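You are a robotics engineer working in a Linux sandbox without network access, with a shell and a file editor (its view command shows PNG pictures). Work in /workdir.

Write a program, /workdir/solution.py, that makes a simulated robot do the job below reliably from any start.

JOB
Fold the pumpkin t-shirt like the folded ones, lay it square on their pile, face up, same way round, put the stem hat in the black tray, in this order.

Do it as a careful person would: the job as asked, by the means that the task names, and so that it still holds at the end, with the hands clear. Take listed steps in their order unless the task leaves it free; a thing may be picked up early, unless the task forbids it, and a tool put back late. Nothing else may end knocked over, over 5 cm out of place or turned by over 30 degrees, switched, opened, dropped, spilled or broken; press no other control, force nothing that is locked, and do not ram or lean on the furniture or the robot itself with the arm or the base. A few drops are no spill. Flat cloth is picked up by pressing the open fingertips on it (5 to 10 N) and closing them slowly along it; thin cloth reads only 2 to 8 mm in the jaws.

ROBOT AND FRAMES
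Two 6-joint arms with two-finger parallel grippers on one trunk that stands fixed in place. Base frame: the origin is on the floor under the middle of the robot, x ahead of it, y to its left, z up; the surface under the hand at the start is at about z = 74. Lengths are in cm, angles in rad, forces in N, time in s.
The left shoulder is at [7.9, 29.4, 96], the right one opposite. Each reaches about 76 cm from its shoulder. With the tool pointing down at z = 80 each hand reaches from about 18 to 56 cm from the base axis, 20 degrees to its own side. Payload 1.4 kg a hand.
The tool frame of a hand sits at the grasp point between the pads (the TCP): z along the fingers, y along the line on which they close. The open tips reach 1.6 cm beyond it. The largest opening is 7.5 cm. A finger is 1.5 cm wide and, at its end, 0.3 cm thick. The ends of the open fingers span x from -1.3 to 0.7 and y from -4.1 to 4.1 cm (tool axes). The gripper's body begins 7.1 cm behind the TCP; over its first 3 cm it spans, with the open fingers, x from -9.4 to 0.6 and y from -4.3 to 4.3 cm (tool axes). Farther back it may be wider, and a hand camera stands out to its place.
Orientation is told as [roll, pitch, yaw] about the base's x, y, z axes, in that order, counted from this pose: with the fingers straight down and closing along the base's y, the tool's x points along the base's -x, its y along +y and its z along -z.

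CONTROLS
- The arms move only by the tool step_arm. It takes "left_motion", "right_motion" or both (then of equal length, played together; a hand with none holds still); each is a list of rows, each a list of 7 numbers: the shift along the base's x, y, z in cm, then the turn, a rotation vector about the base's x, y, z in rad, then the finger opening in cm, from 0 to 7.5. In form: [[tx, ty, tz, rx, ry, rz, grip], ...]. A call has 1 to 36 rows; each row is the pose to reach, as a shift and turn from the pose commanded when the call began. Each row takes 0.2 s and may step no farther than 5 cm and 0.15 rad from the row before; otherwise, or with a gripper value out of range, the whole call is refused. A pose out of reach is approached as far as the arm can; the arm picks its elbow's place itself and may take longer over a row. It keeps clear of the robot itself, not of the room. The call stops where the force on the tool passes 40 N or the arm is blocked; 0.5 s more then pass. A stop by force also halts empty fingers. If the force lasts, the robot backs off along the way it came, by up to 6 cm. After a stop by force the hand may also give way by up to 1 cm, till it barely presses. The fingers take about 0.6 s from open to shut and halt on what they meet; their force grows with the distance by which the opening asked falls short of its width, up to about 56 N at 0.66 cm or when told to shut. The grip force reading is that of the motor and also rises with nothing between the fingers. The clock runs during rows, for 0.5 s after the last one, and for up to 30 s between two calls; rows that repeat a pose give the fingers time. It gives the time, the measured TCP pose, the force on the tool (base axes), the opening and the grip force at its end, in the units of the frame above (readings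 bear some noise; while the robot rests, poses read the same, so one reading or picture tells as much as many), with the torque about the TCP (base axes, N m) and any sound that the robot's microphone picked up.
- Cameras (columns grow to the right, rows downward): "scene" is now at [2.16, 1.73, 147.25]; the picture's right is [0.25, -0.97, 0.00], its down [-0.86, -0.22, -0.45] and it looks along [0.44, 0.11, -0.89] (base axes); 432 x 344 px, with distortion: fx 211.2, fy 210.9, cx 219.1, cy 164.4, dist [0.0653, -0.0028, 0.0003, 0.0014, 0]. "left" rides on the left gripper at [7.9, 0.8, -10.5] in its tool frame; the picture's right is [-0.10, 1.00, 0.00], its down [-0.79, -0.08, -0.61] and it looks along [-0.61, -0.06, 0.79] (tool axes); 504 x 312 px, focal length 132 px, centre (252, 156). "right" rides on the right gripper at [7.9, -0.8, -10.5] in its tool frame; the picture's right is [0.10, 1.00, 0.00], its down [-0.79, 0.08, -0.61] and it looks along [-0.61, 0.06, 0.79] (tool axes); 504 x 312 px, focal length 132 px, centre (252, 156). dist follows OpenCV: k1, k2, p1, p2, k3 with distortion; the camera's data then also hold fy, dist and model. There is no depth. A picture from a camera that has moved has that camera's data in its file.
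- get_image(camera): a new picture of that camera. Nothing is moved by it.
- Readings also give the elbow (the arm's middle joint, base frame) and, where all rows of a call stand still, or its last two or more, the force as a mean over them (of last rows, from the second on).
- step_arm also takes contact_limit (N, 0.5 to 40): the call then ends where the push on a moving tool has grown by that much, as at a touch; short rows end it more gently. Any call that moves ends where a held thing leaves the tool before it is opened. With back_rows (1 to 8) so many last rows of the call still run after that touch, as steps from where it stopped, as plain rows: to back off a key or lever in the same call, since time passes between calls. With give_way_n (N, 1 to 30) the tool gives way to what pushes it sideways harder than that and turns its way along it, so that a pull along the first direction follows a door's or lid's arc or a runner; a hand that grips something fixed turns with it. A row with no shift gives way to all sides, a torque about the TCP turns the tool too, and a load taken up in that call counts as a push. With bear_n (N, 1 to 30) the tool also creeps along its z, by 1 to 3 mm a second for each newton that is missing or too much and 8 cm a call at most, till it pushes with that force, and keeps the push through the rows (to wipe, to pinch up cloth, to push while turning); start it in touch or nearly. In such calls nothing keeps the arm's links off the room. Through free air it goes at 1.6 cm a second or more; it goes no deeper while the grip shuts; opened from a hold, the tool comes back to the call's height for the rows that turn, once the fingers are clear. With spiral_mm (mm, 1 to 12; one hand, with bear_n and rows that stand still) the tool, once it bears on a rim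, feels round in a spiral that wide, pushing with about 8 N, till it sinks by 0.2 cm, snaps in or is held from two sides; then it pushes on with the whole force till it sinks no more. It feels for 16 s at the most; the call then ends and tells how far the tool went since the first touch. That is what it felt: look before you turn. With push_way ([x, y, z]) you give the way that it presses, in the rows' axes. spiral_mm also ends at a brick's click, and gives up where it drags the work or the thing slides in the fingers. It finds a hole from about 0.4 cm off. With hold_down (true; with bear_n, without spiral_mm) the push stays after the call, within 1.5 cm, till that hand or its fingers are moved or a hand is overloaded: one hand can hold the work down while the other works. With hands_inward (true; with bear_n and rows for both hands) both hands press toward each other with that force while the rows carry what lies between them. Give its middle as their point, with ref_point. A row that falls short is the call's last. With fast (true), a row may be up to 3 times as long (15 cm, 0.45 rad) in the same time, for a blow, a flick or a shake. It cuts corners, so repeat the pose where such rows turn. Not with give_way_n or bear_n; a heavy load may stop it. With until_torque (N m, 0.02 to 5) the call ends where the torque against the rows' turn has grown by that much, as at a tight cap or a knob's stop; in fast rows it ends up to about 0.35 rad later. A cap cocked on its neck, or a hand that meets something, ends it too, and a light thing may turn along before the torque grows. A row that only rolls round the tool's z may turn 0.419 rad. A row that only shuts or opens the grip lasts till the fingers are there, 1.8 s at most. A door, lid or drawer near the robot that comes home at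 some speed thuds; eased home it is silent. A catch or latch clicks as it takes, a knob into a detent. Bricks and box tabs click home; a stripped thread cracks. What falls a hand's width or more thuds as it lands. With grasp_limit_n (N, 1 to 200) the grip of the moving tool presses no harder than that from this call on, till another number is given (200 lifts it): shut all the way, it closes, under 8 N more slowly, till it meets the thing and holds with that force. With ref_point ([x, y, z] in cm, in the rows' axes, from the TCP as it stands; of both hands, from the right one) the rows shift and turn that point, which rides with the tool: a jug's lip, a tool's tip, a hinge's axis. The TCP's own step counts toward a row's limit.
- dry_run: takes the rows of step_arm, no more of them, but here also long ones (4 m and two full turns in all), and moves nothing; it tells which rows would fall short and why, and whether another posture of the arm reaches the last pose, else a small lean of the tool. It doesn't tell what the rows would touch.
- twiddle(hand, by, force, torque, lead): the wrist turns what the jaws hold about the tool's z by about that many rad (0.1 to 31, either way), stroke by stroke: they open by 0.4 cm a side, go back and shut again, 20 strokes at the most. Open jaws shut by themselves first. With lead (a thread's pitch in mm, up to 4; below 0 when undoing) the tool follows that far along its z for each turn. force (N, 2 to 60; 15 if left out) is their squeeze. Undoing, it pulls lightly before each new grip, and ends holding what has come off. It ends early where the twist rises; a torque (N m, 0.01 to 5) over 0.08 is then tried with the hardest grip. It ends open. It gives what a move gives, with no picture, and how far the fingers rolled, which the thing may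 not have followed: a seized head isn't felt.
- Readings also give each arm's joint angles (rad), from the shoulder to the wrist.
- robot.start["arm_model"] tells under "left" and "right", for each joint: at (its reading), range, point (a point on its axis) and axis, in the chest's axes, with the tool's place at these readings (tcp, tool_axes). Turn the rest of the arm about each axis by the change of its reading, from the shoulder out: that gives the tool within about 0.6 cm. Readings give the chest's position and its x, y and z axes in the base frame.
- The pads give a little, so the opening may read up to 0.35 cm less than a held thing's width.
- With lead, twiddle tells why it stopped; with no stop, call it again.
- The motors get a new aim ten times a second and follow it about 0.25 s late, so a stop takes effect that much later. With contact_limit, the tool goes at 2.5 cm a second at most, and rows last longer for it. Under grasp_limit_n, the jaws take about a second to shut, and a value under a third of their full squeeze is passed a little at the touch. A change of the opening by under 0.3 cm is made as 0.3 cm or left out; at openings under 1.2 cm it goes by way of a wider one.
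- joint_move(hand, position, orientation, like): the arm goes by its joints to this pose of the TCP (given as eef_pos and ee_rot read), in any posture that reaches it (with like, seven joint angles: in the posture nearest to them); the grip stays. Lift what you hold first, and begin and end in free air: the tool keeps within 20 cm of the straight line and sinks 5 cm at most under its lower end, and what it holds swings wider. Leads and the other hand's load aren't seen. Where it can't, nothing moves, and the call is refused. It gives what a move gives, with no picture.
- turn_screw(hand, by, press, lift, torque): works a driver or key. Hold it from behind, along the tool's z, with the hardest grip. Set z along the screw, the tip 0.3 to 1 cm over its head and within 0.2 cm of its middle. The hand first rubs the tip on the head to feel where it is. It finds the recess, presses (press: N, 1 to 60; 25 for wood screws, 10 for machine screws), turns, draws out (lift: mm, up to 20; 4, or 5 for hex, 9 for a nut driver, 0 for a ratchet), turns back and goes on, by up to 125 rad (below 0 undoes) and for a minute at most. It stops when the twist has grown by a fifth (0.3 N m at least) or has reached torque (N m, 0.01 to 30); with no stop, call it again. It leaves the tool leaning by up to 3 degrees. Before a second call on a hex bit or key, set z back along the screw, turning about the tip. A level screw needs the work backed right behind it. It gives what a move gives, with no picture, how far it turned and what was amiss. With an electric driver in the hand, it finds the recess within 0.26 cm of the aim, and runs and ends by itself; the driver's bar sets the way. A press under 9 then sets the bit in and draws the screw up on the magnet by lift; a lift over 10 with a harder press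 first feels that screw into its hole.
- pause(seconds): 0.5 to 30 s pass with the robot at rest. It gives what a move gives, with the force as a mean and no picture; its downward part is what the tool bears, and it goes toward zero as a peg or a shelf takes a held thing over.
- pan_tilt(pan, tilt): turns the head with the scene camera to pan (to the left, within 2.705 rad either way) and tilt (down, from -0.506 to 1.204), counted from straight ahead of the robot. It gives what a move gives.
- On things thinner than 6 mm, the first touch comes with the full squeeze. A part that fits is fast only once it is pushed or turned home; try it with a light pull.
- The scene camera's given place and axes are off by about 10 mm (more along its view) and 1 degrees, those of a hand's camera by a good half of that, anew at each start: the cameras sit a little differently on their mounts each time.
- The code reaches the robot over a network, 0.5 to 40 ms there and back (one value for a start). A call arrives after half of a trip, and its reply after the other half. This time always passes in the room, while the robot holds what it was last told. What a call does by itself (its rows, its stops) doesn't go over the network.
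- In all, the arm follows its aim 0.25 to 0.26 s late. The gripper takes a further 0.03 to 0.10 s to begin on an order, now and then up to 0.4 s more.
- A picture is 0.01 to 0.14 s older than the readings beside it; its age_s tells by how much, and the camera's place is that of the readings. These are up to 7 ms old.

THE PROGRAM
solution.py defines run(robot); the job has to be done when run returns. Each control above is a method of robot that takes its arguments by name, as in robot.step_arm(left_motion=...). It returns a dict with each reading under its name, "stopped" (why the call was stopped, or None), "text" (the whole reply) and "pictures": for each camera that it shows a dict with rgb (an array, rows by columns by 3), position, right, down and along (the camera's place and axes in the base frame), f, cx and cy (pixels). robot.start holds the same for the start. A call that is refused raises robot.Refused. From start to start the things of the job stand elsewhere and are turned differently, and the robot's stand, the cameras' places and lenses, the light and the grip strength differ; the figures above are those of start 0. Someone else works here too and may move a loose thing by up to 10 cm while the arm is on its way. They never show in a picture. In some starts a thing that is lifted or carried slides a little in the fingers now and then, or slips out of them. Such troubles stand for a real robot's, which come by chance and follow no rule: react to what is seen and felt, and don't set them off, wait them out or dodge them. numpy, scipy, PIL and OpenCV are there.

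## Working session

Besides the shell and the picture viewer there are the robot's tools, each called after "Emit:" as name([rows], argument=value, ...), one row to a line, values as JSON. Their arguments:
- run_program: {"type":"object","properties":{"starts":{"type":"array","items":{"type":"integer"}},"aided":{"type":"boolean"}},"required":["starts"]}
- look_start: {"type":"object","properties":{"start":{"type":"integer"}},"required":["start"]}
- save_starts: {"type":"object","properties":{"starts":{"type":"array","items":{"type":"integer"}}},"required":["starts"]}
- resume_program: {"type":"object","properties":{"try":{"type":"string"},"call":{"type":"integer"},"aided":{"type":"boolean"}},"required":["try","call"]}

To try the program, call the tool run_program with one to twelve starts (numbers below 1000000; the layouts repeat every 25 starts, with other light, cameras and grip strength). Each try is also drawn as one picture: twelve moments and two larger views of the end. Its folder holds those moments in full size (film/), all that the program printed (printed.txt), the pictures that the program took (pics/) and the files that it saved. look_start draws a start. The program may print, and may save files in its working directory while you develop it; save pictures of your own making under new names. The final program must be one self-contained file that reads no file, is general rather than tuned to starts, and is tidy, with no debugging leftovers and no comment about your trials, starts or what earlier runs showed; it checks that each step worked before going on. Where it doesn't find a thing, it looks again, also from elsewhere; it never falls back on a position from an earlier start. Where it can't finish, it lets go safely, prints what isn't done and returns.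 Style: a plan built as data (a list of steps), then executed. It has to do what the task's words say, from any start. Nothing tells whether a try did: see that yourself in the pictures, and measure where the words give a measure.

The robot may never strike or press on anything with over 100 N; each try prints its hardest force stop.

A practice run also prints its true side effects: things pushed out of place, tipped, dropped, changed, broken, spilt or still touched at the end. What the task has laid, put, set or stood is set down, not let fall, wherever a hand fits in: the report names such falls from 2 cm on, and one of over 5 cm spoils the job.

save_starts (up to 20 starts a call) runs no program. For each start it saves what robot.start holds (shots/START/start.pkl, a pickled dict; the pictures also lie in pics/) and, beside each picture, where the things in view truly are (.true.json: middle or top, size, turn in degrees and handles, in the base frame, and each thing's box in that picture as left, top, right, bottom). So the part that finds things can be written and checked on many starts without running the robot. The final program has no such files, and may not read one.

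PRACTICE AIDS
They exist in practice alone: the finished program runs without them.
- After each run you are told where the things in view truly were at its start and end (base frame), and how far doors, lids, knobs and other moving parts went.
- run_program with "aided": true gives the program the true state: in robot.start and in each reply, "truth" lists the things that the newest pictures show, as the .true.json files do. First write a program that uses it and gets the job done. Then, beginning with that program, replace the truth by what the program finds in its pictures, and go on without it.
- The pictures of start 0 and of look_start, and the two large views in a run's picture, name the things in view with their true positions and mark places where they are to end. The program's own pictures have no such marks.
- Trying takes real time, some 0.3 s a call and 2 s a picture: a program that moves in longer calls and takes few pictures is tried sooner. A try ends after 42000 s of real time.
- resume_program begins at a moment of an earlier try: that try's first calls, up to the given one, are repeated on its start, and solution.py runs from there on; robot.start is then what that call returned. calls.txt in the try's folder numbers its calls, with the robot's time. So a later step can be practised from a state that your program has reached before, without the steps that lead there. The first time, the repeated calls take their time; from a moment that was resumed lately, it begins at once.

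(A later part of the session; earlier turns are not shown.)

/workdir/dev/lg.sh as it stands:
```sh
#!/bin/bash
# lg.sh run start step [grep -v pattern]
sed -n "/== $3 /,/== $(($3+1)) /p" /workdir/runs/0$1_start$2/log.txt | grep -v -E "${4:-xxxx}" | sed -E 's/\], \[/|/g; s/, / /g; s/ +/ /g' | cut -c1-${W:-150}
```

```bash
cd /workdir/dev; cat p2.py; echo ------; cat var.py; echo -----; cat debug.py; cat mk.sh
```

```text
# ---------------------------------------------------------------- handling cloth

@dataclass
class Pinch:
    """Where and how a hand is to pinch up the edge of a cloth."""
    edge: np.ndarray        # a point of the edge
    inward: np.ndarray      # the way from there into the cloth
    axes: np.ndarray
    outline: np.ndarray     # to know the cloth by in the hand's pictures
    depth: float            # how far inside the edge the inner finger lands
    margin: float = 1.4     # how far outside it the outer finger lands
    thickness: float = 0.3
    rocking: float = 0.0    # degrees a cm of closing, to keep the outer finger down beside a stack
    leader: str = None      # the hand that judges the sideways place from above, if there are two
    push_back: float = None  # where layers lie stacked: how far to take back one that is in the way
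    floor: float = TABLE    # the table's height there, as the hand reads it
    shift: np.ndarray = field(default_factory=lambda: np.zeros(3))  # as the hand's camera finds it

    def pose(self, above, opening=None):
        middle = self.edge + self.shift + self.inward * (self.depth - self.margin) / 2
        return Pose(at_height(middle, self.floor + self.thickness + above), self.axes,
                    opening or min(self.depth + self.margin, 7.5))

    def sight(self, picture, **window):
        shift, fit = match(picture, self.outline + self.shift, self.edge + self.shift,
                           (self.floor, self.floor + self.thickness), **window)
        if fit < 0.5:
            raise Trouble("the cloth is not where it was seen")
        return shift

    def left_behind(self, picture):
        spot = self.edge + self.shift + 0.7 * self.inward
        return TopView(picture, self.floor + 0.2, spot, 0.8, 0.1).orange().mean() > 0.5

    def closing(self, start):
        """Rows that sweep the outer finger in while the inner one stays where it is."""
        count = np.ceil(start.grip / 0.8)
        sweeps = start.grip * np.clip(np.arange(count + 4) / count, 0, 1)
        return [Pose(start.tip + self.inward * (sweep + 0.3 * (sweep == start.grip)) / 2,
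                     leaned(start.axes, -self.inward, self.rocking * sweep), start.grip - sweep)
                for sweep in sweeps]


def sight_from_above(job, pinches, **window):
    shifts = {hand: pinch.sight(job.eyes.from_hand(hand), **window) for hand, pinch in pinches.items()}
    for hand, pinch in pinches.items():
        led = shifts.get(pinch.leader or hand, np.zeros(3))
        pinch.shift = pinch.shift + led + pinch.inward * ((shifts[hand] - led) @ pinch.inward)


def land_on_edges(job, pinches, force):
    """Set the open fingers down astride the edges, and again where the cameras show them off."""
    arms = job.arms
    arms.settle({hand: [pinch.pose(3, 5.5)] for hand, pinch in pinches.items()}, step=4)
    sight_from_above(job, pinches)
    arms.settle({hand: [pinch.pose(2.5), pinch.pose(1.1)] for hand, pinch in pinches.items()})
    off = list(pinches)
    for tries_left in (2, 1, 0):
        arms.press(off, force)
        for hand in off:
            pinch = pinches[hand]
            pinch.floor = arms.pose(hand).finger_tips()[:, 2].min()
            pinch.shift = pinch.shift + pinch.sight(job.eyes.from_hand(hand))
        aims = arms.apart({hand: pinch.pose(0).tip + arms.lag(hand) for hand, pinch in pinches.items()})
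        misses = {}
        for hand, aim in aims.items():
            short, aside = Frame(arms.aim[hand].tip, heading(pinches[hand].inward)).local(aim)
            if not (-0.6 < short < 0.35 and abs(aside) < 0.4 * len(pinches) + 0.3):
                misses[hand] = (aim - arms.aim[hand].tip) * LEVEL
        if not (misses and tries_left):
            return
        clear = {hand: (SAG - arms.lag(hand)[2] + 1.5) * UP for hand in misses}
        arms.nudge({hand: [clear[hand], clear[hand] + miss, clear[hand] + miss - 0.7 * UP]
                    for hand, miss in misses.items()})
        off = list(misses)


def missed_layers(job, pinches):
    """Raise the pinched edges for a look under them. Gives the hands that left the lowest layer lying."""
    raised = {hand: 1.7 * UP + 1.5 * pinch.inward for hand, pinch in pinches.items()}
    job.arms.nudge({hand: [shift] * 2 for hand, shift in raised.items()})
    missed = [hand for hand, pinch in pinches.items() if pinch.left_behind(job.eyes.from_hand(hand))]
    job.arms.nudge({hand: [(hand in missed) * pinch.push_back * pinch.inward - raised[hand]]
                    for hand, pinch in pinches.items()})
    return missed


def pinch_up(job, pinches, force):
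    """Pinch up edges of the cloth. Gives the pose in which each hand shut."""
    arms, shut = job.arms, {}
    for hand, pinch in pinches.items():
        pinch.floor = table_reading(hand, pinch.edge)
    arms.come({hand: pinch.pose(8, 5.5) for hand, pinch in pinches.items()})
    sight_from_above(job, pinches, size=7, search=5.5)
    for _ in range(4):
        land_on_edges(job, pinches, force)
        arms.bear({hand: pinch.closing(arms.aim[hand]) for hand, pinch in pinches.items()}, force)
        shut.update({hand: arms.pose(hand) for hand in pinches})
        arms.lift({hand: UP + 0.3 * pinch.inward for hand, pinch in pinches.items()})
        stacked = {hand: pinch for hand, pinch in pinches.items()
                   if arms.holds(hand) and pinch.push_back is not None}
        missed = missed_layers(job, stacked) if stacked else []
        pinches = {hand: pinch for hand, pinch in pinches.items() if hand in missed or not arms.holds(hand)}
        if not pinches:
            return shut
        arms.move({hand: [Pose(grip=5.5)] * 3 for hand in pinches})
        for hand, pinch in pinches.items():
            pinch.depth += 0.2
            pinch.axes = leaned(pinch.axes, -pinch.inward, 3 if hand in missed else -2)
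    raise Trouble("the fingers do not get hold of the cloth")


def release(arms, hands, onward, stroke=2.0):
    """Open a little while moving on, so that the edge falls flat, and draw the fingers out."""
    way = [(0.3, 0, 1.5), (0.8, 0, 2.5), (stroke, 0.5, 2.5), (stroke, 2, 2.5)]
    paths = {hand: [Pose(arms.aim[hand].tip + on * onward + up * UP, grip=grip) for on, up, grip in way]
             for hand in hands}
    for hand, path in paths.items():
        path.append(Pose(path[-1].tip - 4 * arms.aim[hand].axes[:, 2]))
    arms.move(paths, step=1.5)


def check_hold(arms, hands):
    if not all(arms.holds(hand) for hand in hands):
        raise Trouble("the cloth slipped out of the fingers")


def swing(arms, hand, end, axes, height, bow=np.zeros((5, 3))):
    """Carry a pinched edge over in an arc, bowed sideways by the given offsets."""
    start, way = arms.pose(hand), []
    for share in np.linspace(0, 1, 15)[1:]:
        tip = (start.tip + (end - start.tip) * (1 - np.cos(np.pi * share)) / 2
               + UP * (height * np.sin(np.pi * share) + arms.lag(hand)[2])
               + [np.interp(share, (0, 0.3, 0.55, 0.8, 1), offsets) for offsets in bow.T])
        way.append(Pose(tip, blend(arms.aim[hand].axes, axes, min(1, 2 * share))))
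    arms.move({hand: way + way[-1:]}, step=2.6, turn=0.13)
    check_hold(arms, [hand])


class Pair:
    """Both hands side by side, each at its own distance from the axis of a frame on the table.

    The arms read a place differently, so each has its own copy of the frame. The arm nearer to its
    shoulder is the stiffer and truer one: it leads sideways, and the other keeps a held edge taut.
    """

    def __init__(self, job, frames, aside, gap):
        self.arms, self.eyes = job.arms, job.eyes
        self.frames, self.aside, self.gap = frames, aside, gap

    @property
    def leader(self):
        return nearer_hand(self.frames["left"].origin)

    @property
    def frame(self):
        return self.frames[self.leader]

    def shift(self, by):
        self.frames = {hand: frame.shifted(by) for hand, frame in self.frames.items()}

    def carry(self, way, step=2.5):
        """Go along a way of (u, height, pitch)."""
        paths, across = {hand: [] for hand in SIDES}, self.frame.v
        for u, z, pitch in way:
            tips = {hand: self.frames[hand].at(u, self.aside[hand], z) + self.arms.lag(hand) for hand in SIDES}
            for hand, side in SIDES.items():
                tip = tips[hand] + (table_reading(hand, tips[hand]) - TABLE) * UP
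                if hand != self.leader:
                    tip = tip + across * ((tips[self.leader] - tip) @ across + side * self.gap)
                paths[hand].append(Pose(tip, paired(hand, tip, self.frame.deg, pitch)))
        self.arms.move(paths, step=step, turn=0.13)

    def sight(self, outline, corner, thickness, **window):
        """Move the frames to where the hand cameras find an outline, each by the corner on its side."""
        shifts = {}
        for hand, side in SIDES.items():
            frame = self.frames[hand]
            spot = frame.at(corner[0], side * corner[1])
            floor = table_reading(hand, spot)
            shift, fit = match(self.eyes.from_hand(hand), frame.polygon(outline), spot,
                               (floor, floor + thickness), **window)
            if fit > 0.5:
                shifts[hand] = shift
        for hand in SIDES:
            shift = shifts.get(hand, next(iter(shifts.values()), np.zeros(3)))
            self.frames[hand] = self.frames[hand].shifted(shift)

    def let_fall(self, stroke):
        release(self.arms, SIDES, self.frame.u, stroke)
        self.arms.nudge({hand: [6 * side * self.frame.v + 3 * UP - 3 * self.frame.u]
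                         for hand, side in SIDES.items()})


def take_edge(job, frame, outline, spot, force, tilt, **settings):
    """Pinch up an edge that runs across a frame, at a spot (u, v) and at its mirror image."""
    leader = nearer_hand(frame.origin)
    edges = {hand: frame.at(spot[0], side * spot[1]) for hand, side in SIDES.items()}
    pinches = {hand: Pinch(edge, frame.u, paired(hand, edge, frame.deg, -tilt), frame.polygon(outline),
                           leader=leader, **settings) for hand, edge in edges.items()}
    for hand, side in SIDES.items():
        if hand != leader:
            pinches[hand].shift = -side * SPREAD * frame.v
    shut = pinch_up(job, pinches, force)
    frames = {hand: frame.shifted(pinch.shift) for hand, pinch in pinches.items()}
    aside = {hand: frames[hand].local(shut[hand].tip)[1] for hand in SIDES}
    return Pair(job, frames, aside, distance(shut["left"].tip, shut["right"].tip) + STRETCH)


def drag(arms, hand, start, way, force, catch_ups=0):
    """Press the open fingers on the cloth and take it along a way of (shift, tool axes)."""
    arms.come({hand: start.raised(6)})
    arms.settle({hand: [start.raised(1.4)]})
    arms.press([hand], force)
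    here, goal = arms.aim[hand].tip, arms.pose(hand).tip + way[-1][0]
    pressing = {"step": 0.8, "turn": 0.13, "bear_n": force, "push_way": [0, 0, -1]}
    arms.move({hand: [Pose(here + shift, axes) for shift, axes in way + way[-1:]]}, **pressing)
    for _ in range(catch_ups):
        behind = (goal - arms.pose(hand).tip) * LEVEL
        if np.linalg.norm(behind) > 0.4:
            arms.nudge({hand: [behind] * 2}, **pressing)
    arms.lift({hand: 3 * UP})
    arms.nudge({hand: [UP - 4 * arms.aim[hand].axes[:, 2]]})


def crosswise(hand, tip, yaw):
    """Tool axes that close across a heading, leaning back to reach, or forward to clear the plate."""
    forward = (PLATE_EDGE + 10.5 - tip[0]) * 4.5
    if forward > 0:
        return leaned(upright(yaw), direction(yaw), min(forward, 33))
    return least_lean(hand, tip, yaw, -direction(yaw))


# ---------------------------------------------------------------- the steps

HALF_WIDTH = 9.0                            # of the folded shirt
SLEEVE_GRIP, SLEEVE_ARC, SLEEVE_DROP = (29.6, 22.5), 6.8, {1: 2.8, -1: 3.8}
SLEEVE_BOW = (0, -3, -2, 2, 1.5)            # toward the hem first, so that its corner goes over too
SLEEVE_TRAVEL = {("left", 1): (-0.3, 21.7), ("left", -1): (-0.5, 22.0), ("right", -1): (-2.1, 20.5)}
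SPREAD = 1.5                                # how much farther apart hands side by side are than they read
STRETCH = 3.0                               # how much farther apart they aim than they hold an edge
HEM_CLEAR = 25.3                            # the least x at which hands side by side can work
HEM_APEX, HEM_SHORT, HEM_DROP = (20.5, 19.5), 5.7, 2.4
SHOULDER_GRIP, SHOULDER_MARGIN = (0.3, 5.8), 0.0
LAY_START, LAY_END, LAY_DROP = -12.3, 5.0, 6.5


class Job:
    """The robot, and what its scene camera has shown so far."""

    def __init__(self, robot):
        self.arms = Arms(robot)
        self.eyes = Eyes(robot, self.arms)
        self.bias = np.zeros(3)     # from where the scene camera sees a thing to where the hands find it
        self.shirt = None           # frame of the shirt, at the middle of its hem
        self.cloth = None           # the patch that it covers
        self.turned = False
        self.pile = None            # the patch of the pile
        self.pile_frames = None     # where each hand finds the pile
        self.pair = None            # the hands, while they hold the folded shirt
        self.laid = None            # frame of the shirt on the pile
        self.nudges = 0             # how often it has been moved there
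        self.tray = self.hat = None

    def see_shirt(self):
        """Find the shirt again, whichever of its sides are folded in by now."""
        def finder(picture):
            patch = nearest(cloth_patches(picture, 0.5), self.shirt.at(20, 0))
            if patch is None or patch.area < 450:
                return None
            frame, share = max((fit_outline(picture, patch, shirt_outline(folded), self.shirt)
                                for folded in ((), (1,), (1, -1))), key=lambda fit: fit[1])
            return (frame, patch) if share > 0.4 else None

        self.shirt, self.cloth = self.eyes.find("shirt", finder)

    def see_packet(self):
        def finder(picture):
            patches = [patch for patch in cloth_patches(picture, 1.3)
                       if distance(patch.centre, self.pile.centre) > 12]
            patch = nearest(patches, self.cloth.centre)
            return patch and patch.boxed(0)

        self.cloth = self.eyes.find("shirt", finder)

    def outermost(self, side, first=-5, last=45):
        """The point (u, v) of the shirt's edge that lies farthest to one side, in a stretch of u."""
        u, v = self.shirt.local(self.cloth.outline)
        index = np.argmax(np.where((first < u) & (u < last), side * v, -99))
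        return u[index], v[index]


def survey(job):
    job.shirt, job.cloth = job.eyes.find("shirt", find_spread_shirt)
    job.pile = job.eyes.find("pile", lambda picture: find_pile(picture, job.cloth.centre))


def calibrate(job):
    """Over the bright shirt the dark finger tips show where each hand's camera sits."""
    spots = {hand: job.shirt.at(11, 9 * side, 7) for hand, side in SIDES.items()}
< truncated lines 303-439 >
...th.frame.shifted(job.bias), job.cloth.length
    outline = [(NECK_POINT[0] - u, v) for u, v in shirt_outline((1, -1))]
    depth = np.clip(6.4 + 0.9 * (length - 21), 5.4, 7.2)
    job.pair = take_edge(job, packet.shifted(-packet.u * (length / 2 + 0.5)), outline, SHOULDER_GRIP, 6,
                         tilt=24 - 2.5 * (depth + SHOULDER_MARGIN), rocking=2.5, depth=depth,
                         margin=SHOULDER_MARGIN, push_back=1.5)
    job.pair.carry([(8, 5, 0)])
    check_hold(job.arms, SIDES)


def lay_on_pile(job):
    """Let the packet hang from its open end, and lay it over away from the robot."""
    pair = job.pair
    pair.carry([(9.5, 11, 0), (11, 16, 0), (12, 20, -5), (12, 22, -5)])
    pair.frames = dict(job.pile_frames)
    start = max(LAY_START, PLATE_EDGE + 2.3 - pair.frame.origin[0])
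    pair.carry([(start + 5, 22, -5), (start, 21, -3)])
    check_hold(job.arms, SIDES)
    pair.carry([(start + share * (LAY_END - start), z, pitch) for share, z, pitch in
                ((0, 17.5, 3), (0.15, 16.2, 3), (0.45, 14, 3), (0.77, 10, 5))], 2)
    pair.carry([(LAY_END - 0.8, LAY_DROP + 0.8, 8)] + [(LAY_END, LAY_DROP, 8)] * 2, 2)
    pair.let_fall(5)


def is_square(job):
    """The shirt's print lies over the place where that of the pile showed."""
    def finder(picture):
        stack = nearest(cloth_patches(picture, LAID_HEIGHT), job.pile.centre)
        if stack and stack.shows_face:
            frame, likeness = match_face(job.pile, stack)
            return frame if likeness > 0.7 else None

    job.laid, pile = job.eyes.find("shirt's face", finder), job.pile.frame
    slack = 1 + 0.3 * job.nudges
    return distance(job.laid.origin, pile.origin) < 1.2 * slack and abs(job.laid.deg - pile.deg) < 4.5 * slack


def square_up(job):
    shift, by = job.pile.frame.origin - job.laid.origin, 1.15 * (job.pile.frame.deg - job.laid.deg)
    spot = job.pile_frames["right"].at(0, 0, LAID_HEIGHT) - shift
    drag(job.arms, "right", Pose(spot, upright(-by / 2), 7.4), [(shift, upright(by / 2))], 4, catch_ups=3)
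    job.nudges += 1


def stem_grip(job, hand, place, leans=range(20, 50, 2)):
    """The tool's axes and lean for holding the hat at a place, with its camera clear of the pile."""
    straight = heading(place - SHOULDER[hand])
    for swerve in sorted(range(-60, 61, 10), key=abs):
        for lean in leans:
            axes = leaned(upright(straight + swerve), -direction(straight + swerve), lean)
            tip = on_stem(place, axes).tip
            camera = tip + axes @ CAMERA_CORNER
            beside = np.abs(job.pile_frames[hand].local(camera)).max() > HALF_WIDTH + 6
            if reaches(hand, tip, axes) and (beside or camera[2] > TABLE + LAID_HEIGHT + 1.3):
                return axes, lean
    return None, None


def on_stem(place, axes, grip=None):
    return Pose(place + HAT_STEM * UP + axes @ TIP, axes, grip)


def take_hat(job):
    """Take the hat by its stem. Gives the hand that holds it, its lean, and how high it holds it."""
    arms, hat = job.arms, job.hat + job.bias
    hand = next((hand for hand in ("right", "left") if stem_grip(job, hand, hat)[1]), None)
    if hand is None:
        raise Trouble("the hat is out of reach")
    hat[2] = table_reading(hand, hat)
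    axes, lean = stem_grip(job, hand, hat)
    arms.come({hand: on_stem(hat, axes, 7).raised(12)})
    for height in (12, 4, 4, 4, 4):
        arms.settle({hand: [on_stem(hat, axes).raised(height)]})
        seen = find_hat(job.eyes.from_hand(hand), hat, within=14)
        if seen is None:
            raise Trouble("the hat is not where it was seen")
        moved, hat = distance(seen, hat), seen
        if height < 12 and moved < 0.8:
            break
        if moved > 2.5:
            axes, lean = stem_grip(job, hand, hat)
            if axes is None:
                raise Trouble(f"the hat is out of the {hand} hand's reach")
    arms.settle({hand: [on_stem(hat, axes).raised(1.5)]})
    for height in (0, -1.3):
        arms.settle({hand: [on_stem(hat, axes, 7).raised(height)] * 2})
        arms.move({hand: [Pose(grip=0)]}, grasp_limit_n=15)
        held_at = arms.pose(hand).tip[2] - on_stem(hat, axes).tip[2]
        arms.nudge({hand: [HAT_CARRY * UP]}, step=1.5)
        if arms.holds(hand, 0.5):
            return hand, lean, held_at
        arms.move({hand: [Pose(grip=7)] * 3})
    raise Trouble("the fingers missed the hat")


def move_hat(job):
    """Set the hat in the tray or, with the left hand, down where the right one reaches it."""
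    arms = job.arms
    hand, lean, held_at = take_hat(job)
    place = job.tray.shifted(job.bias).at(0, 0, TRAY_FLOOR) if hand == "right" else HANDOVER
    place = place + (table_reading(hand, place) - TABLE) * UP
    axes, _ = stem_grip(job, hand, place, [lean])
    if axes is None:
        raise Trouble("the tray is out of reach")
    for within in (12, 3):
        arms.settle({hand: [on_stem(place, axes).raised(held_at + HAT_CARRY)]}, step=2, turn=0.1)
        tray = hand == "right" and find_tray(job.eyes.from_hand(hand), place, within)
        if tray:
            place = at_height(tray.origin, place[2])
    if not arms.holds(hand, 0.5):
        raise Trouble("the hat slipped out of the fingers")
    arms.settle({hand: [on_stem(place, axes).raised(held_at + 2)]}, step=2)
    arms.settle({hand: [on_stem(place, axes).raised(held_at - 0.2)] * 2}, step=0.7)
    arms.move({hand: [Pose(grip=5)] * 3}, grasp_limit_n=200)
    arms.nudge({hand: [4 * UP, 13 * UP]})


def hat_is_in_tray(job):
    job.tray = job.eyes.find("tray", find_tray)
    job.hat = job.eyes.find("hat", lambda picture: find_hat(picture, job.tray.origin))
    return np.abs(job.tray.local(job.hat)).max() < 2.8


# ---------------------------------------------------------------- the plan

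Step = namedtuple("Step", "name act done tries", defaults=(None, 2))

PLAN = [
    Step("find the shirt and the pile", survey),
    Step("check the hand cameras", calibrate),
    Step("fold the left side in", partial(fold_side, side=1), partial(side_is_in, side=1), 3),
    Step("fold the right side in", partial(fold_side, side=-1), partial(side_is_in, side=-1), 3),
    Step("pull the hem clear of the robot", pull_out, hem_is_clear, 3),
    Step("turn the hem corners in", tuck_corner, lambda job: not stray_corners(job), 3),
    Step("fold the hem up to the collar", fold_across, is_packet),
    Step("turn the folded shirt round", turn_packet, is_turned, 4),
    Step("measure the pile", measure_pile),
    Step("take the folded shirt by its open end", take_packet),
    Step("lay it on the pile", lay_on_pile, tries=1),
    Step("set it square on the pile", square_up, is_square, 3),
    Step("put the hat in the tray", move_hat, hat_is_in_tray, 6),
]


def let_go(arms):
    """Set down whatever the hands hold, open them and raise them."""
    holding = [hand for hand in SIDES if arms.holds(hand)]
    if holding:
        arms.move({hand: [Pose(at_height(arms.aim[hand].tip, TABLE + 2))] for hand in holding},
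                  contact_limit=10)
        arms.move({hand: [Pose(grip=5)] * 3 for hand in holding}, grasp_limit_n=200)
    arms.rise(SIDES, 88)


def carry_out(job, step):
    """Act till the step's check finds it done; a step without one checks itself as it goes."""
    for tries_left in range(step.tries, -1, -1):
        try:
            if step.done and step.done(job):
                return True
            if tries_left:
                step.act(job)
                if not step.done:
                    return True
        except (Trouble, job.arms.robot.Refused) as trouble:
            print(f"Trouble in '{step.name}': {trouble}")
            with suppress(Trouble, job.arms.robot.Refused):
                let_go(job.arms)
    return False


def run(robot):
    job = Job(robot)
    for index, step in enumerate(PLAN):
        if not carry_out(job, step):
            print("Not done:", "; ".join(step.name for step in PLAN[index:]))
            break
    with suppress(Trouble, robot.Refused):
        job.arms.park()
------
_i = START % 25
SHOULDER_MARGIN = (0.0, 0.6)[_i % 2]
_r = _i % 3
if _i // 6: SLEEVE_DROP = {1: 2.8, -1: 2.8}
log('  > variant margin', SHOULDER_MARGIN, 'release', _r, 'drop', SLEEVE_DROP)
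_let_fall = Pair.let_fall
def let_fall(self, stroke):
    if stroke < 5 or _r == 0: return _let_fall(self, stroke)
    arms, dip = self.arms, (0, 0.8, 1.5)[_r]
    arms.robot.get_image(camera='left')
    way = [(0.3, 0, 1.5, 0), (0.8, -dip / 3, 2.5, 2), (2, -dip, 2.5, 8), (7, -dip, 2.5, 18), (7.5, 2, 2.5, 18)]
    paths = {hand: [Pose(arms.aim[hand].tip + on * self.frame.u + up * UP, leaned(arms.aim[hand].axes, -self.frame.u, back), grip) for on, up, grip, back in way] for hand in SIDES}
    arms.move({h: p[:4] for h, p in paths.items()}, step=1.5)
    arms.robot.get_image(camera='left')
    arms.move({h: [p[4], Pose(p[4].tip - 4 * p[4].axes[:, 2])] for h, p in paths.items()}, step=1.5)
    arms.nudge({hand: [6 * side * self.frame.v + 3 * UP - 3 * self.frame.u] for hand, side in SIDES.items()})
Pair.let_fall = let_fall
-----


# ================= development only =================
import os, re, pickle, glob
_m = re.search(r'(\d+)_start(\d+)', os.getcwd())
RUN, START = (int(_m[1]), int(_m[2])) if _m else (0, int(os.environ.get('START', 0)))
_LOG = open('log.txt', 'w')
np.set_printoptions(precision=2, suppress=True, linewidth=200)
def log(*a): print(*a, file=_LOG, flush=True)
class D: step = 0; calls = 0; count = {}; resume = None; stop = 99; tag = ''; truth = []
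def _caller():
    import sys
    f = sys._getframe(2); names = []
    while f:
        if f.f_code.co_name not in ('move', 'play', 'bear', 'call', 'settle', 'nudge', '<dictcomp>', '<listcomp>', '<genexpr>', 'picture', 'from_hand'): names.append(f.f_code.co_name)
        f = f.f_back
    return names[0]
class Proxy:
    def __init__(s, robot): s._r = robot; s.start = robot.start; s.Refused = robot.Refused; s.last = robot.start
    def __getattr__(s, name):
        def call(**kw):
            D.calls += 1
            r = getattr(s._r, name)(**kw)
            if name == 'step_arm':
                s.last = r; out = f"{D.calls} [{r['time_s']:.0f}] {_caller()}"
                for h in SIDES:
                    if h + '_motion' in kw:
                        R = Rotation.from_euler('xyz', r[h + '_ee_rot']).as_matrix() @ POINTING_DOWN
                        out += f" {h[0]}{np.round(r[h + '_eef_pos'] + R @ TIP, 1)}{np.degrees(r[h + '_ee_rot']).round().astype(int)} F{np.round(r[h + '_force']).astype(int)} o{r[h + '_opening']}/{r[h + '_finger_force']:.0f}"
                log(re.sub(r'\[ +', '[', re.sub(' +', ' ', out)), ('STOP ' + str(r['stopped'])[:100]) if r['stopped'] else '')
                for line in r['text'].split('\n'):
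                    if not re.match(r'(time_s|left_|right_|chest|head|stopped|stops so|(left|right) joints allow)', line): log('  !!', line[:160])
            if name == 'get_image':
                cam = kw['camera']; key = f"{D.step}{cam[0]}"; D.count[key] = D.count.get(key, -1) + 1
                data = (r['pictures'][cam], {k: v for k, v in r.items() if k != 'pictures'}, {k: v for k, v in s.last.items() if k != 'pictures'})
                for n in [f"{key}{D.count[key]}"] + [f"S{D.step}"] * (cam == 'scene'): pickle.dump(data, open(f'p_{n}.pkl', 'wb'))
                D.truth = r.get('truth') or []
                T = [t for t in D.truth if t['name'] == ('stem hat' if D.step == len(PLAN) - 1 else 'pumpkin t-shirt')]
                log(f"{D.calls} pic {key}{D.count[key]}", *(([T[0]['own_corners'], T[0]['neck'], T[0]['top_z']] if 'neck' in T[0] else [T[0]['centre'], T[0]['tilt']]) if T else []))
            return r
        return call
def _logged(name, show):
    f = globals()[name]
    def g(*a, **k):
        r = f(*a, **k); log('  >', name, show(r, a)); return r
    globals()[name] = g
_logged('match', lambda r, a: f"{r[0][:2]} q{r[1]:.2f} at {(a[2] + r[0])[:2]}")
_logged('mount_error', lambda r, a: r); _logged('find_hat', lambda r, a: r); _logged('take_edge', lambda r, a: np.array([r.gap, *r.aside.values()])); _logged('find_tray', lambda r, a: r and r.origin[:2])
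def _plain(v):
    if isinstance(v, (Frame, Patch)): return ('@', type(v).__name__, _plain(vars(v)))
    if isinstance(v, Pose): return ('@', 'Pose', v._asdict())
    return {k: _plain(x) for k, x in v.items()} if isinstance(v, dict) else v
def _rich(v):
    if isinstance(v, tuple) and v and isinstance(v[0], str) and v[0] == '@':
        if v[1] == 'Pose': return Pose(**v[2])
        o = object.__new__(globals()[v[1]]); vars(o).update(_rich(v[2])); return o
    return {k: _rich(x) for k, x in v.items()} if isinstance(v, dict) else v
def peek(job, *cams):
    for c in cams: job.eyes.picture(c)
_carry_out = carry_out
def carry_out(job, step):
    D.step = PLAN.index(step)
    if D.step > D.stop: return True
    if D.resume:
        if D.step < D.resume[1]: return True
        st = _rich(pickle.load(open(f'/workdir/runs/{D.resume[0]:03d}_start{START}/state{D.resume[-1]}.pkl', 'rb'))); D.resume = None
        job.arms.aim = st.pop('aim'); job.eyes.mount = st.pop('mount'); job.eyes.gains = st.pop('gains'); job.eyes.head = st.pop('head'); D.calls = st.pop('calls'); vars(job).update(st)
    st = {k: v for k, v in vars(job).items() if k not in ('arms', 'eyes', 'pair')}
    pickle.dump(_plain(dict(st, aim=job.arms.aim, mount=job.eyes.mount, gains=job.eyes.gains, head=job.eyes.head, calls=D.calls)), open(f'state{D.step}.pkl', 'wb'))
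    log(f"== {D.step} {step.name} (call {D.calls}) bias {job.bias[:2]}")
    ok = _carry_out(job, step)
    if D.step == 11: log('  > square:', ok); ok = True
    c = job.cloth
    if c is not None: log('  > after:', ok, 'shirt', job.shirt.origin[:2], round(job.shirt.deg, 1), *(('box', c.frame.origin[:2], c.frame.deg, np.array([c.length, c.width, c.fill])) if c.frame else ('out', np.array(job.outermost(1)), np.array(job.outermost(-1)))))
    return ok
_print = print
def print(*a, **k):
    if 'file' not in k: log('  PRINT', *a)
    _print(*a, **k)
_run = run
def run(robot):
    _run(Proxy(robot))
    if D.stop < 99: robot.pan_tilt(pan=2.6, tilt=-.4)
_release = release
def release(arms, hands, *a):
    for h in list(hands)[:1]: arms.robot.get_image(camera=h)
    _release(arms, hands, *a)
    for h in list(hands)[:1]: arms.robot.get_image(camera=h)
_check_hold = check_hold
def check_hold(arms, hands):
    for h in hands if len(hands) > 1 else (): arms.robot.get_image(camera=h)
    _check_hold(arms, hands)
_logged('missed_layers', lambda r, a: r)
_logged('match_face', lambda r, a: f"shift {np.array(a[0].frame.local(r[0].origin))} turn {r[0].deg - a[0].frame.deg} q{r[1]:.2f}")
#!/bin/bash
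cd /workdir/dev
if [ "$1" = final ]; then cat p1.py p2.py > ../solution.py; else cat p1.py p2.py debug.py var.py > ../solution.py; fi
python3 -c "import ast;ast.parse(open('/workdir/solution.py').read())"; wc -l ../solution.py
```

```bash
cd /workdir/dev; sed -n 296,445p p2.py
```

```text
    job.shirt, job.cloth = job.eyes.find("shirt", find_spread_shirt)
    job.pile = job.eyes.find("pile", lambda picture: find_pile(picture, job.cloth.centre))


def calibrate(job):
    """Over the bright shirt the dark finger tips show where each hand's camera sits."""
    spots = {hand: job.shirt.at(11, 9 * side, 7) for hand, side in SIDES.items()}
    job.arms.come({hand: Pose(tip, least_lean(hand, tip, 0), 5.5) for hand, tip in spots.items()})
    for hand in SIDES:
        error = mount_error(job.eyes.picture(hand), job.arms.pose(hand))
        if error is not None:
            job.eyes.mount[hand] = error


def side_is_in(job, side):
    job.see_shirt()
    return side * job.outermost(side, first=14)[1] < HALF_WIDTH + 4.5


def fold_side(job, side):
    """Take the sleeve by its tip over to the middle; the whole side follows it."""
    if side * job.outermost(side)[1] < SLEEVE_TIP[1] - 3:
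        return tuck(job, side, job.outermost(side, first=14))
    (u, v), shirt = SLEEVE_GRIP, job.shirt.shifted(job.bias)
    edge, middle = shirt.at(u, side * v), shirt.at(u, 0)
    hand = "right" if side < 0 and reach("right", middle) < min(reach("left", edge) + 6, 65.5) else "left"
    pinch = Pinch(edge, -side * shirt.v, crosswise(hand, edge, shirt.deg), shirt.polygon(shirt_outline()), 2.3)
    shut = pinch_up(job, {hand: pinch}, 5)[hand]
    if side > 0:
        job.bias = job.bias + pinch.shift
    onward, across = SLEEVE_TRAVEL[hand, side]
    end = shut.tip + onward * shirt.u + across * pinch.inward
    end[2] = table_reading(hand, end) + SLEEVE_DROP[side]
    axes = least_lean(hand, end + max(SLEEVE_BOW) * shirt.u, shirt.deg, spare=2.5)
    swing(job.arms, hand, end, axes, SLEEVE_ARC, np.outer(SLEEVE_BOW, shirt.u))
    release(job.arms, [hand], pinch.inward, 3.5)


def hem_is_clear(job):
    return (job.shirt.origin + job.bias)[0] > HEM_CLEAR - 1.2


def pull_out(job):
    shirt = job.shirt.shifted(job.bias)
    spot, shift = shirt.at(35.3, 0, 0.6), shirt.u * (HEM_CLEAR + 0.5 - shirt.origin[0])
    axes = crosswise("left", spot + shift, shirt.deg)
    drag(job.arms, "left", Pose(spot, axes, 4.5), [(shift, axes)], 6)
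    job.shirt = job.shirt.shifted(shift)
    job.see_shirt()


def stray_corners(job):
    """The hem's corners that stand out beyond the straight line of their side's fold."""
    strays = []
    for side in (1, -1):
        line = np.polyfit(*np.array([job.outermost(side, u - 1, u + 1) for u in range(17, 35, 2)]).T, 1)
        u, v = job.outermost(side, last=12)
        if side * (v - np.polyval(line, u)) > 2.2 or side * v > HALF_WIDTH + 3:
            strays.append((side, (u, v)))
    return strays


def tuck(job, side, point):
    """Turn in a point that sticks out on one side."""
    shirt, (u, v) = job.shirt.shifted(job.bias), point
    edge, across = shirt.at(max(u, 1.5), v), -side * shirt.v
    hand = nearer_hand(shirt.at(u, v / 2))
    pinch = Pinch(edge, across, crosswise(hand, edge, shirt.deg), job.cloth.outline + job.bias, 2.3)
    shut = pinch_up(job, {hand: pinch}, 5)[hand]
    if u < 12:
        end, height = shirt.at(1.5, side * 5.3) + pinch.shift, 5
    else:
        excess = side * v - HALF_WIDTH
        end, height = shut.tip + (2 * excess - 4.5) * across, 0.6 * excess
    end[2] = table_reading(hand, end) + 2
    swing(job.arms, hand, end, crosswise(hand, end, shirt.deg), height)
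    release(job.arms, [hand], across)


def tuck_corner(job):
    tuck(job, *stray_corners(job)[0])
    job.see_shirt()


def fold_across(job):
    """Lift the hem till the shirt slides within reach, then lay it just short of the collar."""
    shirt = job.shirt.shifted(job.bias)
    left, right = (job.outermost(side, last=3)[1] for side in (1, -1))
    hem, half = shirt.shifted(shirt.v * (left + right) / 2), (left - right) / 2 + 0.2
    pair = take_edge(job, hem, [(0, half), (20, half), (20, -half), (0, -half)], (0, half - 2.4), 6,
                     tilt=9, depth=2.4, thickness=0.7, push_back=0)
    job.bias = job.bias + pair.frame.origin - hem.origin
    pair.shift(shirt.origin - hem.origin)
    back = HEM_APEX[0] - pair.frame.origin[0]
    pair.carry([(2.5, 6, 0), (1.5, 11, -5), (back, HEM_APEX[1], -10)])
    check_hold(job.arms, SIDES)
    pair.shift(pair.frame.u * (back + 44.5 - HEM_APEX[1] - NAPE[0]))
    end = NAPE[0] - HEM_SHORT
    for stop, search in (((end - 10, 13, -5), 5.0), ((end - 3.5, 5.2, 0), 3.0)):
        pair.carry([stop])
        pair.sight(shirt_outline((1, -1)), (38.5, 7.5), 0.6, size=search + 1, search=search)
    pair.carry([(end - 1.5, HEM_DROP + 0.8, 0)] + [(end, HEM_DROP, 0)] * 2, 2)
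    pair.let_fall(2)


def is_packet(job):
    job.see_packet()
    return job.cloth.length < 26


def is_turned(job):
    return job.turned and abs(job.cloth.frame.deg) < 9


def turn_packet(job):
    """Turn the packet on the table till its open end faces the robot."""
    packet = job.cloth.frame.shifted(job.bias)
    by = -1.15 * packet.deg if job.turned else -190 - packet.deg
    yaw = heading(packet.origin - SHOULDER["left"]) - by / 2
    shift = vec(41, job.pile.centre[1] + job.bias[1] + 31.5, TABLE) - packet.origin
    drag(job.arms, "left", Pose(packet.at(0, 0, 2), upright(yaw), 7.4),
         [(shift * share, upright(yaw + by * share)) for share in (0.25, 0.5, 0.75, 1)], 10)
    job.turned = True
    job.arms.move({"left": [Pose(job.arms.aim["left"].tip + 3 * UP, upright(yaw + by / 2))]})
    job.see_packet()


def measure_pile(job):
    """Find the pile's far corners with the hands where they will end up laying the shirt."""
    job.pile = job.eyes.find("pile", lambda picture: find_pile(picture, job.pile.centre))
    frame = job.pile.frame.shifted(job.bias + job.pile.frame.u)
    pair = Pair(job, dict.fromkeys(SIDES, frame), {hand: 6.5 * side for hand, side in SIDES.items()}, 12)
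    spots = {hand: frame.at(2, 8 * side, 12) for hand, side in SIDES.items()}
    job.arms.come({hand: Pose(tip, paired(hand, tip, frame.deg), 4) for hand, tip in spots.items()})
    for _ in range(2):
        pair.carry([(4.5, LAY_DROP + 0.7, 8)], 4)
        pair.sight(PILE_OUTLINE, (8.5, 7.5), PILE_HEIGHT - 0.5)
    job.pile_frames = pair.frames
    job.arms.rise(SIDES, 88)


def take_packet(job):
    """Gather the shoulders, which stick out from under the hem, into one grip with the hem."""
    packet, length = job.cloth.frame.shifted(job.bias), job.cloth.length
    outline = [(NECK_POINT[0] - u, v) for u, v in shirt_outline((1, -1))]
    depth = np.clip(6.4 + 0.9 * (length - 21), 5.4, 7.2)
    job.pair = take_edge(job, packet.shifted(-packet.u * (length / 2 + 0.5)), outline, SHOULDER_GRIP, 6,
                         tilt=24 - 2.5 * (depth + SHOULDER_MARGIN), rocking=2.5, depth=depth,
                         margin=SHOULDER_MARGIN, push_back=1.5)
    job.pair.carry([(8, 5, 0)])
```

```bash
cd /workdir/dev; W=200 ./lg.sh 28 156 7 "rise|park"; echo; W=200 ./lg.sh 28 151 12 "rise|park" | head -50
```

```text
== 7 turn the folded shirt round (call 98) bias [ 2.1 -0.3]
99 [117] come l[36. 18.5 81.8][0 0 74] F[-1 0 1] o7.42/0 
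100 [118] drag l[36.9 18.4 77.7][-1 0 74] F[-1 -1 0] o7.42/0 
101 [120] press l[37.1 18.5 74.7][-1 0 74] F[0 0 3] o7.45/0 
102 [126] drag l[41.8 17. 75. ][0 5 -112] F[-1 2 12] o7.4/0 
103 [128] lift l[41.6 16.7 77.5][0 1 -114] F[0 0 0] o7.42/0 
104 [128] drag l[41.2 17.1 82.4][-1 1 -114] F[0 0 0] o7.42/0 
105 [131] turn_packet l[41.3 16.7 86. ][0 0 -21] F[-4 0 1] o7.42/0 
107 pic 7s0 [[34.1 17.8 75.9|41.8 6.3 75.5|44.1 17.2 75.3|39.0 13.9 74.5]] [35.9 7.9 74.2] 78.6
108 [137] come l[42.5 14.1 82. ][-1 -1 -1] F[-2 1 1] o7.37/0 
109 [138] drag l[43. 14.1 77.6][0 -1 -1] F[0 -1 1] o7.37/0 
110 [140] press l[43.1 14.2 74.9][-1 -1 -1] F[0 -1 4] o7.37/0 
111 [142] drag l[41. 15.6 74.6][1 1 -45] F[-1 0 11] o7.37/0 
112 [144] lift l[40.8 15.5 77.3][0 1 -45] F[2 -1 0] o7.37/0 
113 [144] drag l[40.7 15.7 81.9][0 1 -45] F[0 -1 -1] o7.37/0 
114 [146] turn_packet l[40.6 15.6 84.7][0 1 -23] F[0 0 0] o7.37/0 
116 pic 7s1 [[34.3 17.7 75.6|41.5 6.6 74.9|44.1 17.2 75.5|39.0 13.9 74.5]] [35.9 7.9 74.2] 78.8
117 [151] come l[42.5 14.2 81.9][0 0 -1] F[-3 1 1] o7.37/0 
118 [152] drag l[43.1 14. 77.6][-1 0 -1] F[-1 1 1] o7.37/0 
119 [154] press l[43.2 14. 75. ][-1 -1 -1] F[-1 -1 3] o7.34/0 
120 [156] drag l[41.2 15.2 74.7][1 1 -45] F[0 -1 11] o7.34/0 
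121 [158] lift l[40.7 15.4 76.9][0 2 -45] F[0 1 -1] o7.37/0 
122 [158] drag l[40.7 15.2 82. ][0 1 -45] F[-2 0 -1] o7.37/0 
123 [160] turn_packet l[40.7 15.1 85. ][0 1 -24] F[-1 0 -1] o7.37/0 
125 pic 7s2 [[34.3 17.7 75.6|40.9 6.9 74.6|44.0 17.2 75.4|38.8 14.0 74.5]] [35.7 7.9 74.2] 78.8
126 [165] come l[42.5 14. 81.6][0 -1 0] F[-2 2 0] o7.4/0 
127 [166] drag l[43. 14. 77.8][-1 -1 0] F[-1 -1 1] o7.4/0 
128 [168] press l[43.1 14. 75. ][-1 -1 0] F[0 -1 4] o7.4/0 
129 [170] drag l[41. 15.3 74.7][1 1 -45] F[0 0 9] o7.4/0 
130 [171] lift l[40.7 15.6 77. ][0 1 -46] F[0 -1 0] o7.4/0 
131 [172] drag l[40.8 15.5 82. ][0 1 -46] F[-1 1 -2] o7.4/0 
132 [173] turn_packet l[40.8 15.1 85.1][0 1 -24] F[1 -2 0] o7.4/0 
134 pic 7s3 [[34.3 18.0 75.6|39.4 7.6 75.5|44.0 17.2 75.5|38.8 14.3 74.5]] [35.1 8.2 74.2] 78.8
 > after: False shirt [23.96 20.24] -5.4 box [40.32 14.76] 33.0 [19.78 18.74 0.95]
 PRINT Not done: turn the folded shirt round; measure the pile; take the folded shirt by its open end; lay it on the pile; set it square on the pile; put the hat in the tray

== 12 put the hat in the tray (call 157) bias [-0.2 0.4]
158 pic 12s0 [57.7 2.3 76.3] 0
 > find_tray [ 47.25 -17.5 ]
159 pic 12s1 [57.7 2.3 76.3] 0
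 > find_hat [57.26 1.42 74. ]
160 [203] come r[57.5 2.1 89.8][0 -38 32] F[-4 -2 0] o7.03/0 
161 [203] take_hat r[57.8 2.3 89.9][0 -39 32] F[-2 -2 0] o7.03/0 
162 pic 12r0 [57.7 2.3 76.3] 0
 > find_hat [56.92 0.94 75.08]
163 [204] take_hat r[57.6 2. 82.5][0 -35 32] F[-3 -2 0] o7.03/0 
164 pic 12r1 [57.7 2.3 76.3] 0
 > find_hat [56.79 0.55 75.08]
165 [205] take_hat r[57.6 1. 79.8][0 -35 32] F[0 0 1] o7.03/0 
166 [206] take_hat r[57.5 0.9 78.2][0 -35 32] F[0 0 1] o7.03/0 
167 [211] take_hat r[57.5 0.8 77.8][0 -35 32] F[-1 0 -1] o0.0/24 
168 [212] take_hat r[57.1 0.6 79.6][0 -33 32] F[-1 0 -1] o0.0/24 
169 [214] take_hat r[57.2 0.6 80.1][0 -33 32] F[0 0 -1] o7.0/0 
170 [214] take_hat r[57.8 1.1 78.6][0 -34 32] F[-4 -2 0] o7.0/0 
171 [219] take_hat r[58.1 1.1 78.4][0 -35 32] F[3 2 0] o0.0/32 
172 [220] take_hat r[57.6 0.9 80.3][0 -33 32] F[0 1 -1] o0.0/31 
173 [222] take_hat r[57.7 1. 80.7][0 -33 32] F[2 1 1] o7.0/0 
 PRINT Trouble in 'put the hat in the tray': the fingers missed the hat
176 pic 12s2 [57.8 2.3 76.3] 0
 > find_tray [ 47.25 -17.5 ]
177 pic 12s3 [57.8 2.3 76.3] 0
 > find_hat [57.33 1.42 74. ]
178 [232] come r[57.9 2.1 90.2][0 -39 32] F[1 0 1] o7.03/0 
179 [233] take_hat r[57.8 2.3 90.1][0 -38 32] F[2 0 0] o7.03/0 
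180 pic 12r2 [57.8 2.3 76.3] 0
 > find_hat [57.01 0.97 75.08]
181 [234] take_hat r[57.6 1.9 82.1][0 -35 32] F[0 0 1] o7.03/0 
182 pic 12r3 [57.8 2.3 76.3] 0
 > find_hat [56.53 0.66 75.08]
183 [234] take_hat r[57.4 1.4 79.8][0 -35 32] F[0 0 1] o7.03/0 
184 [235] take_hat r[57.4 1. 77.9][0 -34 32] F[0 -1 1] o7.03/0 
185 [240] take_hat r[57.2 0.9 77.4][0 -34 32] F[0 0 0] o0.0/25 
186 [241] take_hat r[56.8 0.5 79.7][0 -33 32] F[0 1 -1] o0.0/25 
187 [243] take_hat r[56.7 0.5 79.7][0 -33 32] F[0 -1 -1] o7.0/0 
188 [244] take_hat r[57.6 1.1 78.5][0 -34 32] F[-1 -1 0] o7.0/0 
189 [249] take_hat r[57.6 1.3 78.2][0 -34 32] F[1 1 0] o0.0/25 
190 [250] take_hat r[57.3 1. 80.3][0 -33 32] F[0 0 -1] o0.0/26 
191 [251] take_hat r[57.4 1.1 80.6][0 -33 32] F[0 0 0] o7.03/0 
 PRINT Trouble in 'put the hat in the tray': the fingers missed the hat
194 pic 12s4 [57.8 2.3 76.3] 0
 > find_tray [ 47.25 -17.5 ]
195 pic 12s5 [57.8 2.3 76.3] 0
 > find_hat [57.33 1.42 74. ]
196 [261] come r[57.4 1.9 89.7][0 -38 32] F[-3 -2 0] o7.0/0 
197 [262] take_hat r[57.9 2.3 89.8][0 -39 32] F[-3 -2 -1] o7.0/0 
198 pic 12r4 [57.8 2.3 76.3] 0
```

```bash
cd /workdir/dev; cat last.py; cat z.py; python3 last.py 4 28 151,154,158,160 12r 0,1; for s in 154 158 160; do W=200 ./lg.sh 28 $s 12 "rise|park" | head -22; done
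```

```text
# last.py cols run starts step cam idx[,idx] [z]: hand pictures by index (negative from the end)
from view import *
import re
ims=[]; run,starts,key,idx=sys.argv[2:6]
for s in starts.split(','):
    L=open(glob.glob(f'/workdir/runs/{int(run):03d}_start{s}/log.txt')[0]).read(); N=re.findall(rf'pic ({key}\d+)',L)
    for i in idx.split(','):
        try: n=N[int(i)]
        except IndexError: continue
        im=load(f'{run}_{s}',n)[0]['rgb'][60:216,146:358,::-1]; im=cv2.convertScaleAbs(cv2.resize(im,None,fx=1.8,fy=1.8,interpolation=cv2.INTER_CUBIC),alpha=1.25)
        cv2.putText(im,f'{s}/{n}',(4,14),0,.5,(0,255,255),1); ims.append(im)
cv2.imwrite('/workdir/v/o.png',tile(ims,int(sys.argv[1])))
# z.py cols run/start/name,name .. : close-ups round the finger tips
from view import *
import re
ims=[]; K=float(os.environ.get('K',3))
for spec in sys.argv[2:]:
    run,starts,names=spec.split('/')
    for s in starts.split(','):
      for n in names.split(','):
        try:
            if '-' in n:
                key,i=n.split('-'); L=open(glob.glob(f'/workdir/runs/{int(run):03d}_start{s}/log.txt')[0]).read(); n=re.findall(rf'pic ({key}\d+)',L)[-int(i)]
            im=load(f'{run}_{s}',n)[0]['rgb'][112:192,202:302,::-1]
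        except Exception: continue
        im=cv2.resize(im,None,fx=K,fy=K,interpolation=cv2.INTER_CUBIC); im=(255*(im/255.)**.75).astype('u1')
        cv2.putText(im,f'{s}/{n}',(4,14),0,.5,(0,255,255),1); ims.append(im)
cv2.imwrite('/workdir/v/o.png',tile(ims,int(sys.argv[1])))
== 12 put the hat in the tray (call 162) bias [-1.2 -1.8]
163 pic 12s0 [55.1 -15.7 76.3] 0
 > find_tray [ 49. -29.75]
164 pic 12s1 [55.1 -15.7 76.3] 0
 > find_hat [ 56.27 -14.02 74. ]
165 [216] come r[55.5 -16. 89.9][0 -21 16] F[2 1 0] o6.97/0 
166 [216] take_hat r[55.6 -15.6 89.7][0 -21 16] F[-3 -1 -1] o6.97/0 
167 pic 12r0 [55.1 -15.7 76.3] 0
 > find_hat [ 53.75 -17.02 74.85]
168 [218] take_hat r[54.2 -16.4 81.5][0 -21 16] F[0 0 0] o6.97/0 
169 pic 12r1 [55.1 -15.7 76.3] 0
 > find_hat [ 53.4 -17.08 74.85]
170 [218] take_hat r[54. -17.1 79.4][0 -21 16] F[0 0 1] o6.97/0 
171 [219] take_hat r[53.9 -17. 77.7][0 -21 16] F[1 0 0] o6.97/0 
172 [224] take_hat r[53.8 -17.1 77.5][0 -21 16] F[-1 -1 0] o0.0/29 
173 [225] take_hat r[53.5 -17.2 79.9][0 -19 16] F[-1 -1 0] o0.0/29 
174 [227] take_hat r[53.5 -17.2 80.1][0 -19 16] F[1 1 0] o7.04/0 
175 [228] take_hat r[54.5 -16.9 77.9][0 -21 16] F[0 0 0] o7.04/0 
176 [233] take_hat r[54.3 -16.9 77.4][0 -21 16] F[0 0 1] o0.0/26 
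177 [234] take_hat r[53.8 -17. 80. ][0 -19 16] F[0 0 0] o0.0/25 
178 [236] take_hat r[53.8 -17. 80.1][0 -19 16] F[0 0 0] o7.02/0 
 PRINT Trouble in 'put the hat in the tray': the fingers missed the hat
== 12 put the hat in the tray (call 166) bias [ 0.6 -0.2]
167 pic 12s0 [60.3 -15.6 76.3] 0
 > find_tray [ 52. -25.25]
168 pic 12s1 [60.3 -15.6 76.3] 0
 > find_hat [ 59.39 -14.18 74. ]
169 [214] come r[60.4 -14.5 90.1][0 -29 16] F[-3 -2 0] o6.99/0 
170 [215] take_hat r[60.6 -14.1 89.8][0 -30 16] F[-4 -1 0] o6.99/0 
171 pic 12r0 [60.3 -15.6 76.3] 0
 > find_hat [ 60.01 -17.47 75.08]
172 [216] take_hat r[60.3 -17.1 81.6][0 -22 13] F[-3 -1 0] o6.99/0 
173 pic 12r1 [60.3 -15.6 76.3] 0
 > find_hat [ 59.43 -17.47 75.08]
174 [217] take_hat r[60.5 -17.1 80. ][0 -23 13] F[0 1 1] o6.99/0 
175 [218] take_hat r[59.8 -17.4 77.6][0 -23 13] F[2 1 0] o6.99/0 
176 [222] take_hat r[59.8 -17.3 77.6][0 -22 13] F[-1 0 1] o0.0/24 
177 [224] take_hat r[59.3 -17.4 79.7][0 -21 13] F[0 -1 -1] o0.0/24 
178 [225] take_hat r[59.5 -17.4 80.2][0 -21 13] F[3 0 -1] o6.99/0 
179 [226] take_hat r[60.4 -17.3 78. ][0 -23 13] F[-2 0 1] o6.99/0 
180 [231] take_hat r[60.3 -17.3 77.6][0 -23 13] F[-2 -1 0] o0.0/0 STOP stopped in row 1 (right hand): the held thing left the tool; the commanded pose is now the measured 
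 PRINT Trouble in 'put the hat in the tray': stopped in row 1 (right hand): the held thing left the tool; the commanded pose is now the measured one
183 pic 12s2 [61.6 -16.8 76.3] 0
 > find_tray [ 52. -25.25]
== 12 put the hat in the tray (call 141) bias [ 0.5 -1.2]
142 pic 12s0 [56.9 -14.4 76.3] 0
 > find_tray [ 52.5 -25.5]
143 pic 12s1 [56.9 -14.4 76.3] 0
 > find_hat [ 56.68 -13.34 74. ]
144 [180] come r[57.5 -14.7 90. ][0 -23 17] F[-4 -1 -1] o7.03/0 
145 [181] take_hat r[57.9 -14.3 89.7][0 -24 17] F[2 0 0] o7.03/0 
146 pic 12r0 [56.9 -14.4 76.3] 0
 > find_hat [ 56.31 -14.81 74.98]
147 [182] take_hat r[57. -14.4 82.3][0 -21 17] F[1 0 0] o7.03/0 
148 pic 12r1 [56.9 -14.4 76.3] 0
 > find_hat [ 55.94 -15.05 74.98]
149 [183] take_hat r[56.4 -14.8 78.8][0 -21 17] F[-2 -1 1] o7.03/0 
150 [184] take_hat r[56.4 -14.8 77.9][0 -20 17] F[0 0 0] o7.03/0 
151 [189] take_hat r[56.5 -14.9 77.9][0 -20 17] F[-1 1 1] o0.0/24 
152 [190] take_hat r[56. -15. 80.][0 -19 17] F[0 0 -1] o0.0/25 
153 [191] take_hat r[56.1 -15. 80.4][0 -19 17] F[0 0 0] o7.0/0 
154 [192] take_hat r[57. -14.7 78.1][0 -21 17] F[0 0 0] o7.0/0 
155 [197] take_hat r[56.7 -14.8 77.5][0 -20 17] F[-1 0 0] o0.0/30 
156 [198] take_hat r[56.3 -15. 79.9][0 -19 17] F[0 1 -1] o0.0/29 
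157 [200] take_hat r[56.3 -15. 80. ][0 -19 17] F[0 0 0] o7.0/0 
 PRINT Trouble in 'put the hat in the tray': the fingers missed the hat
```

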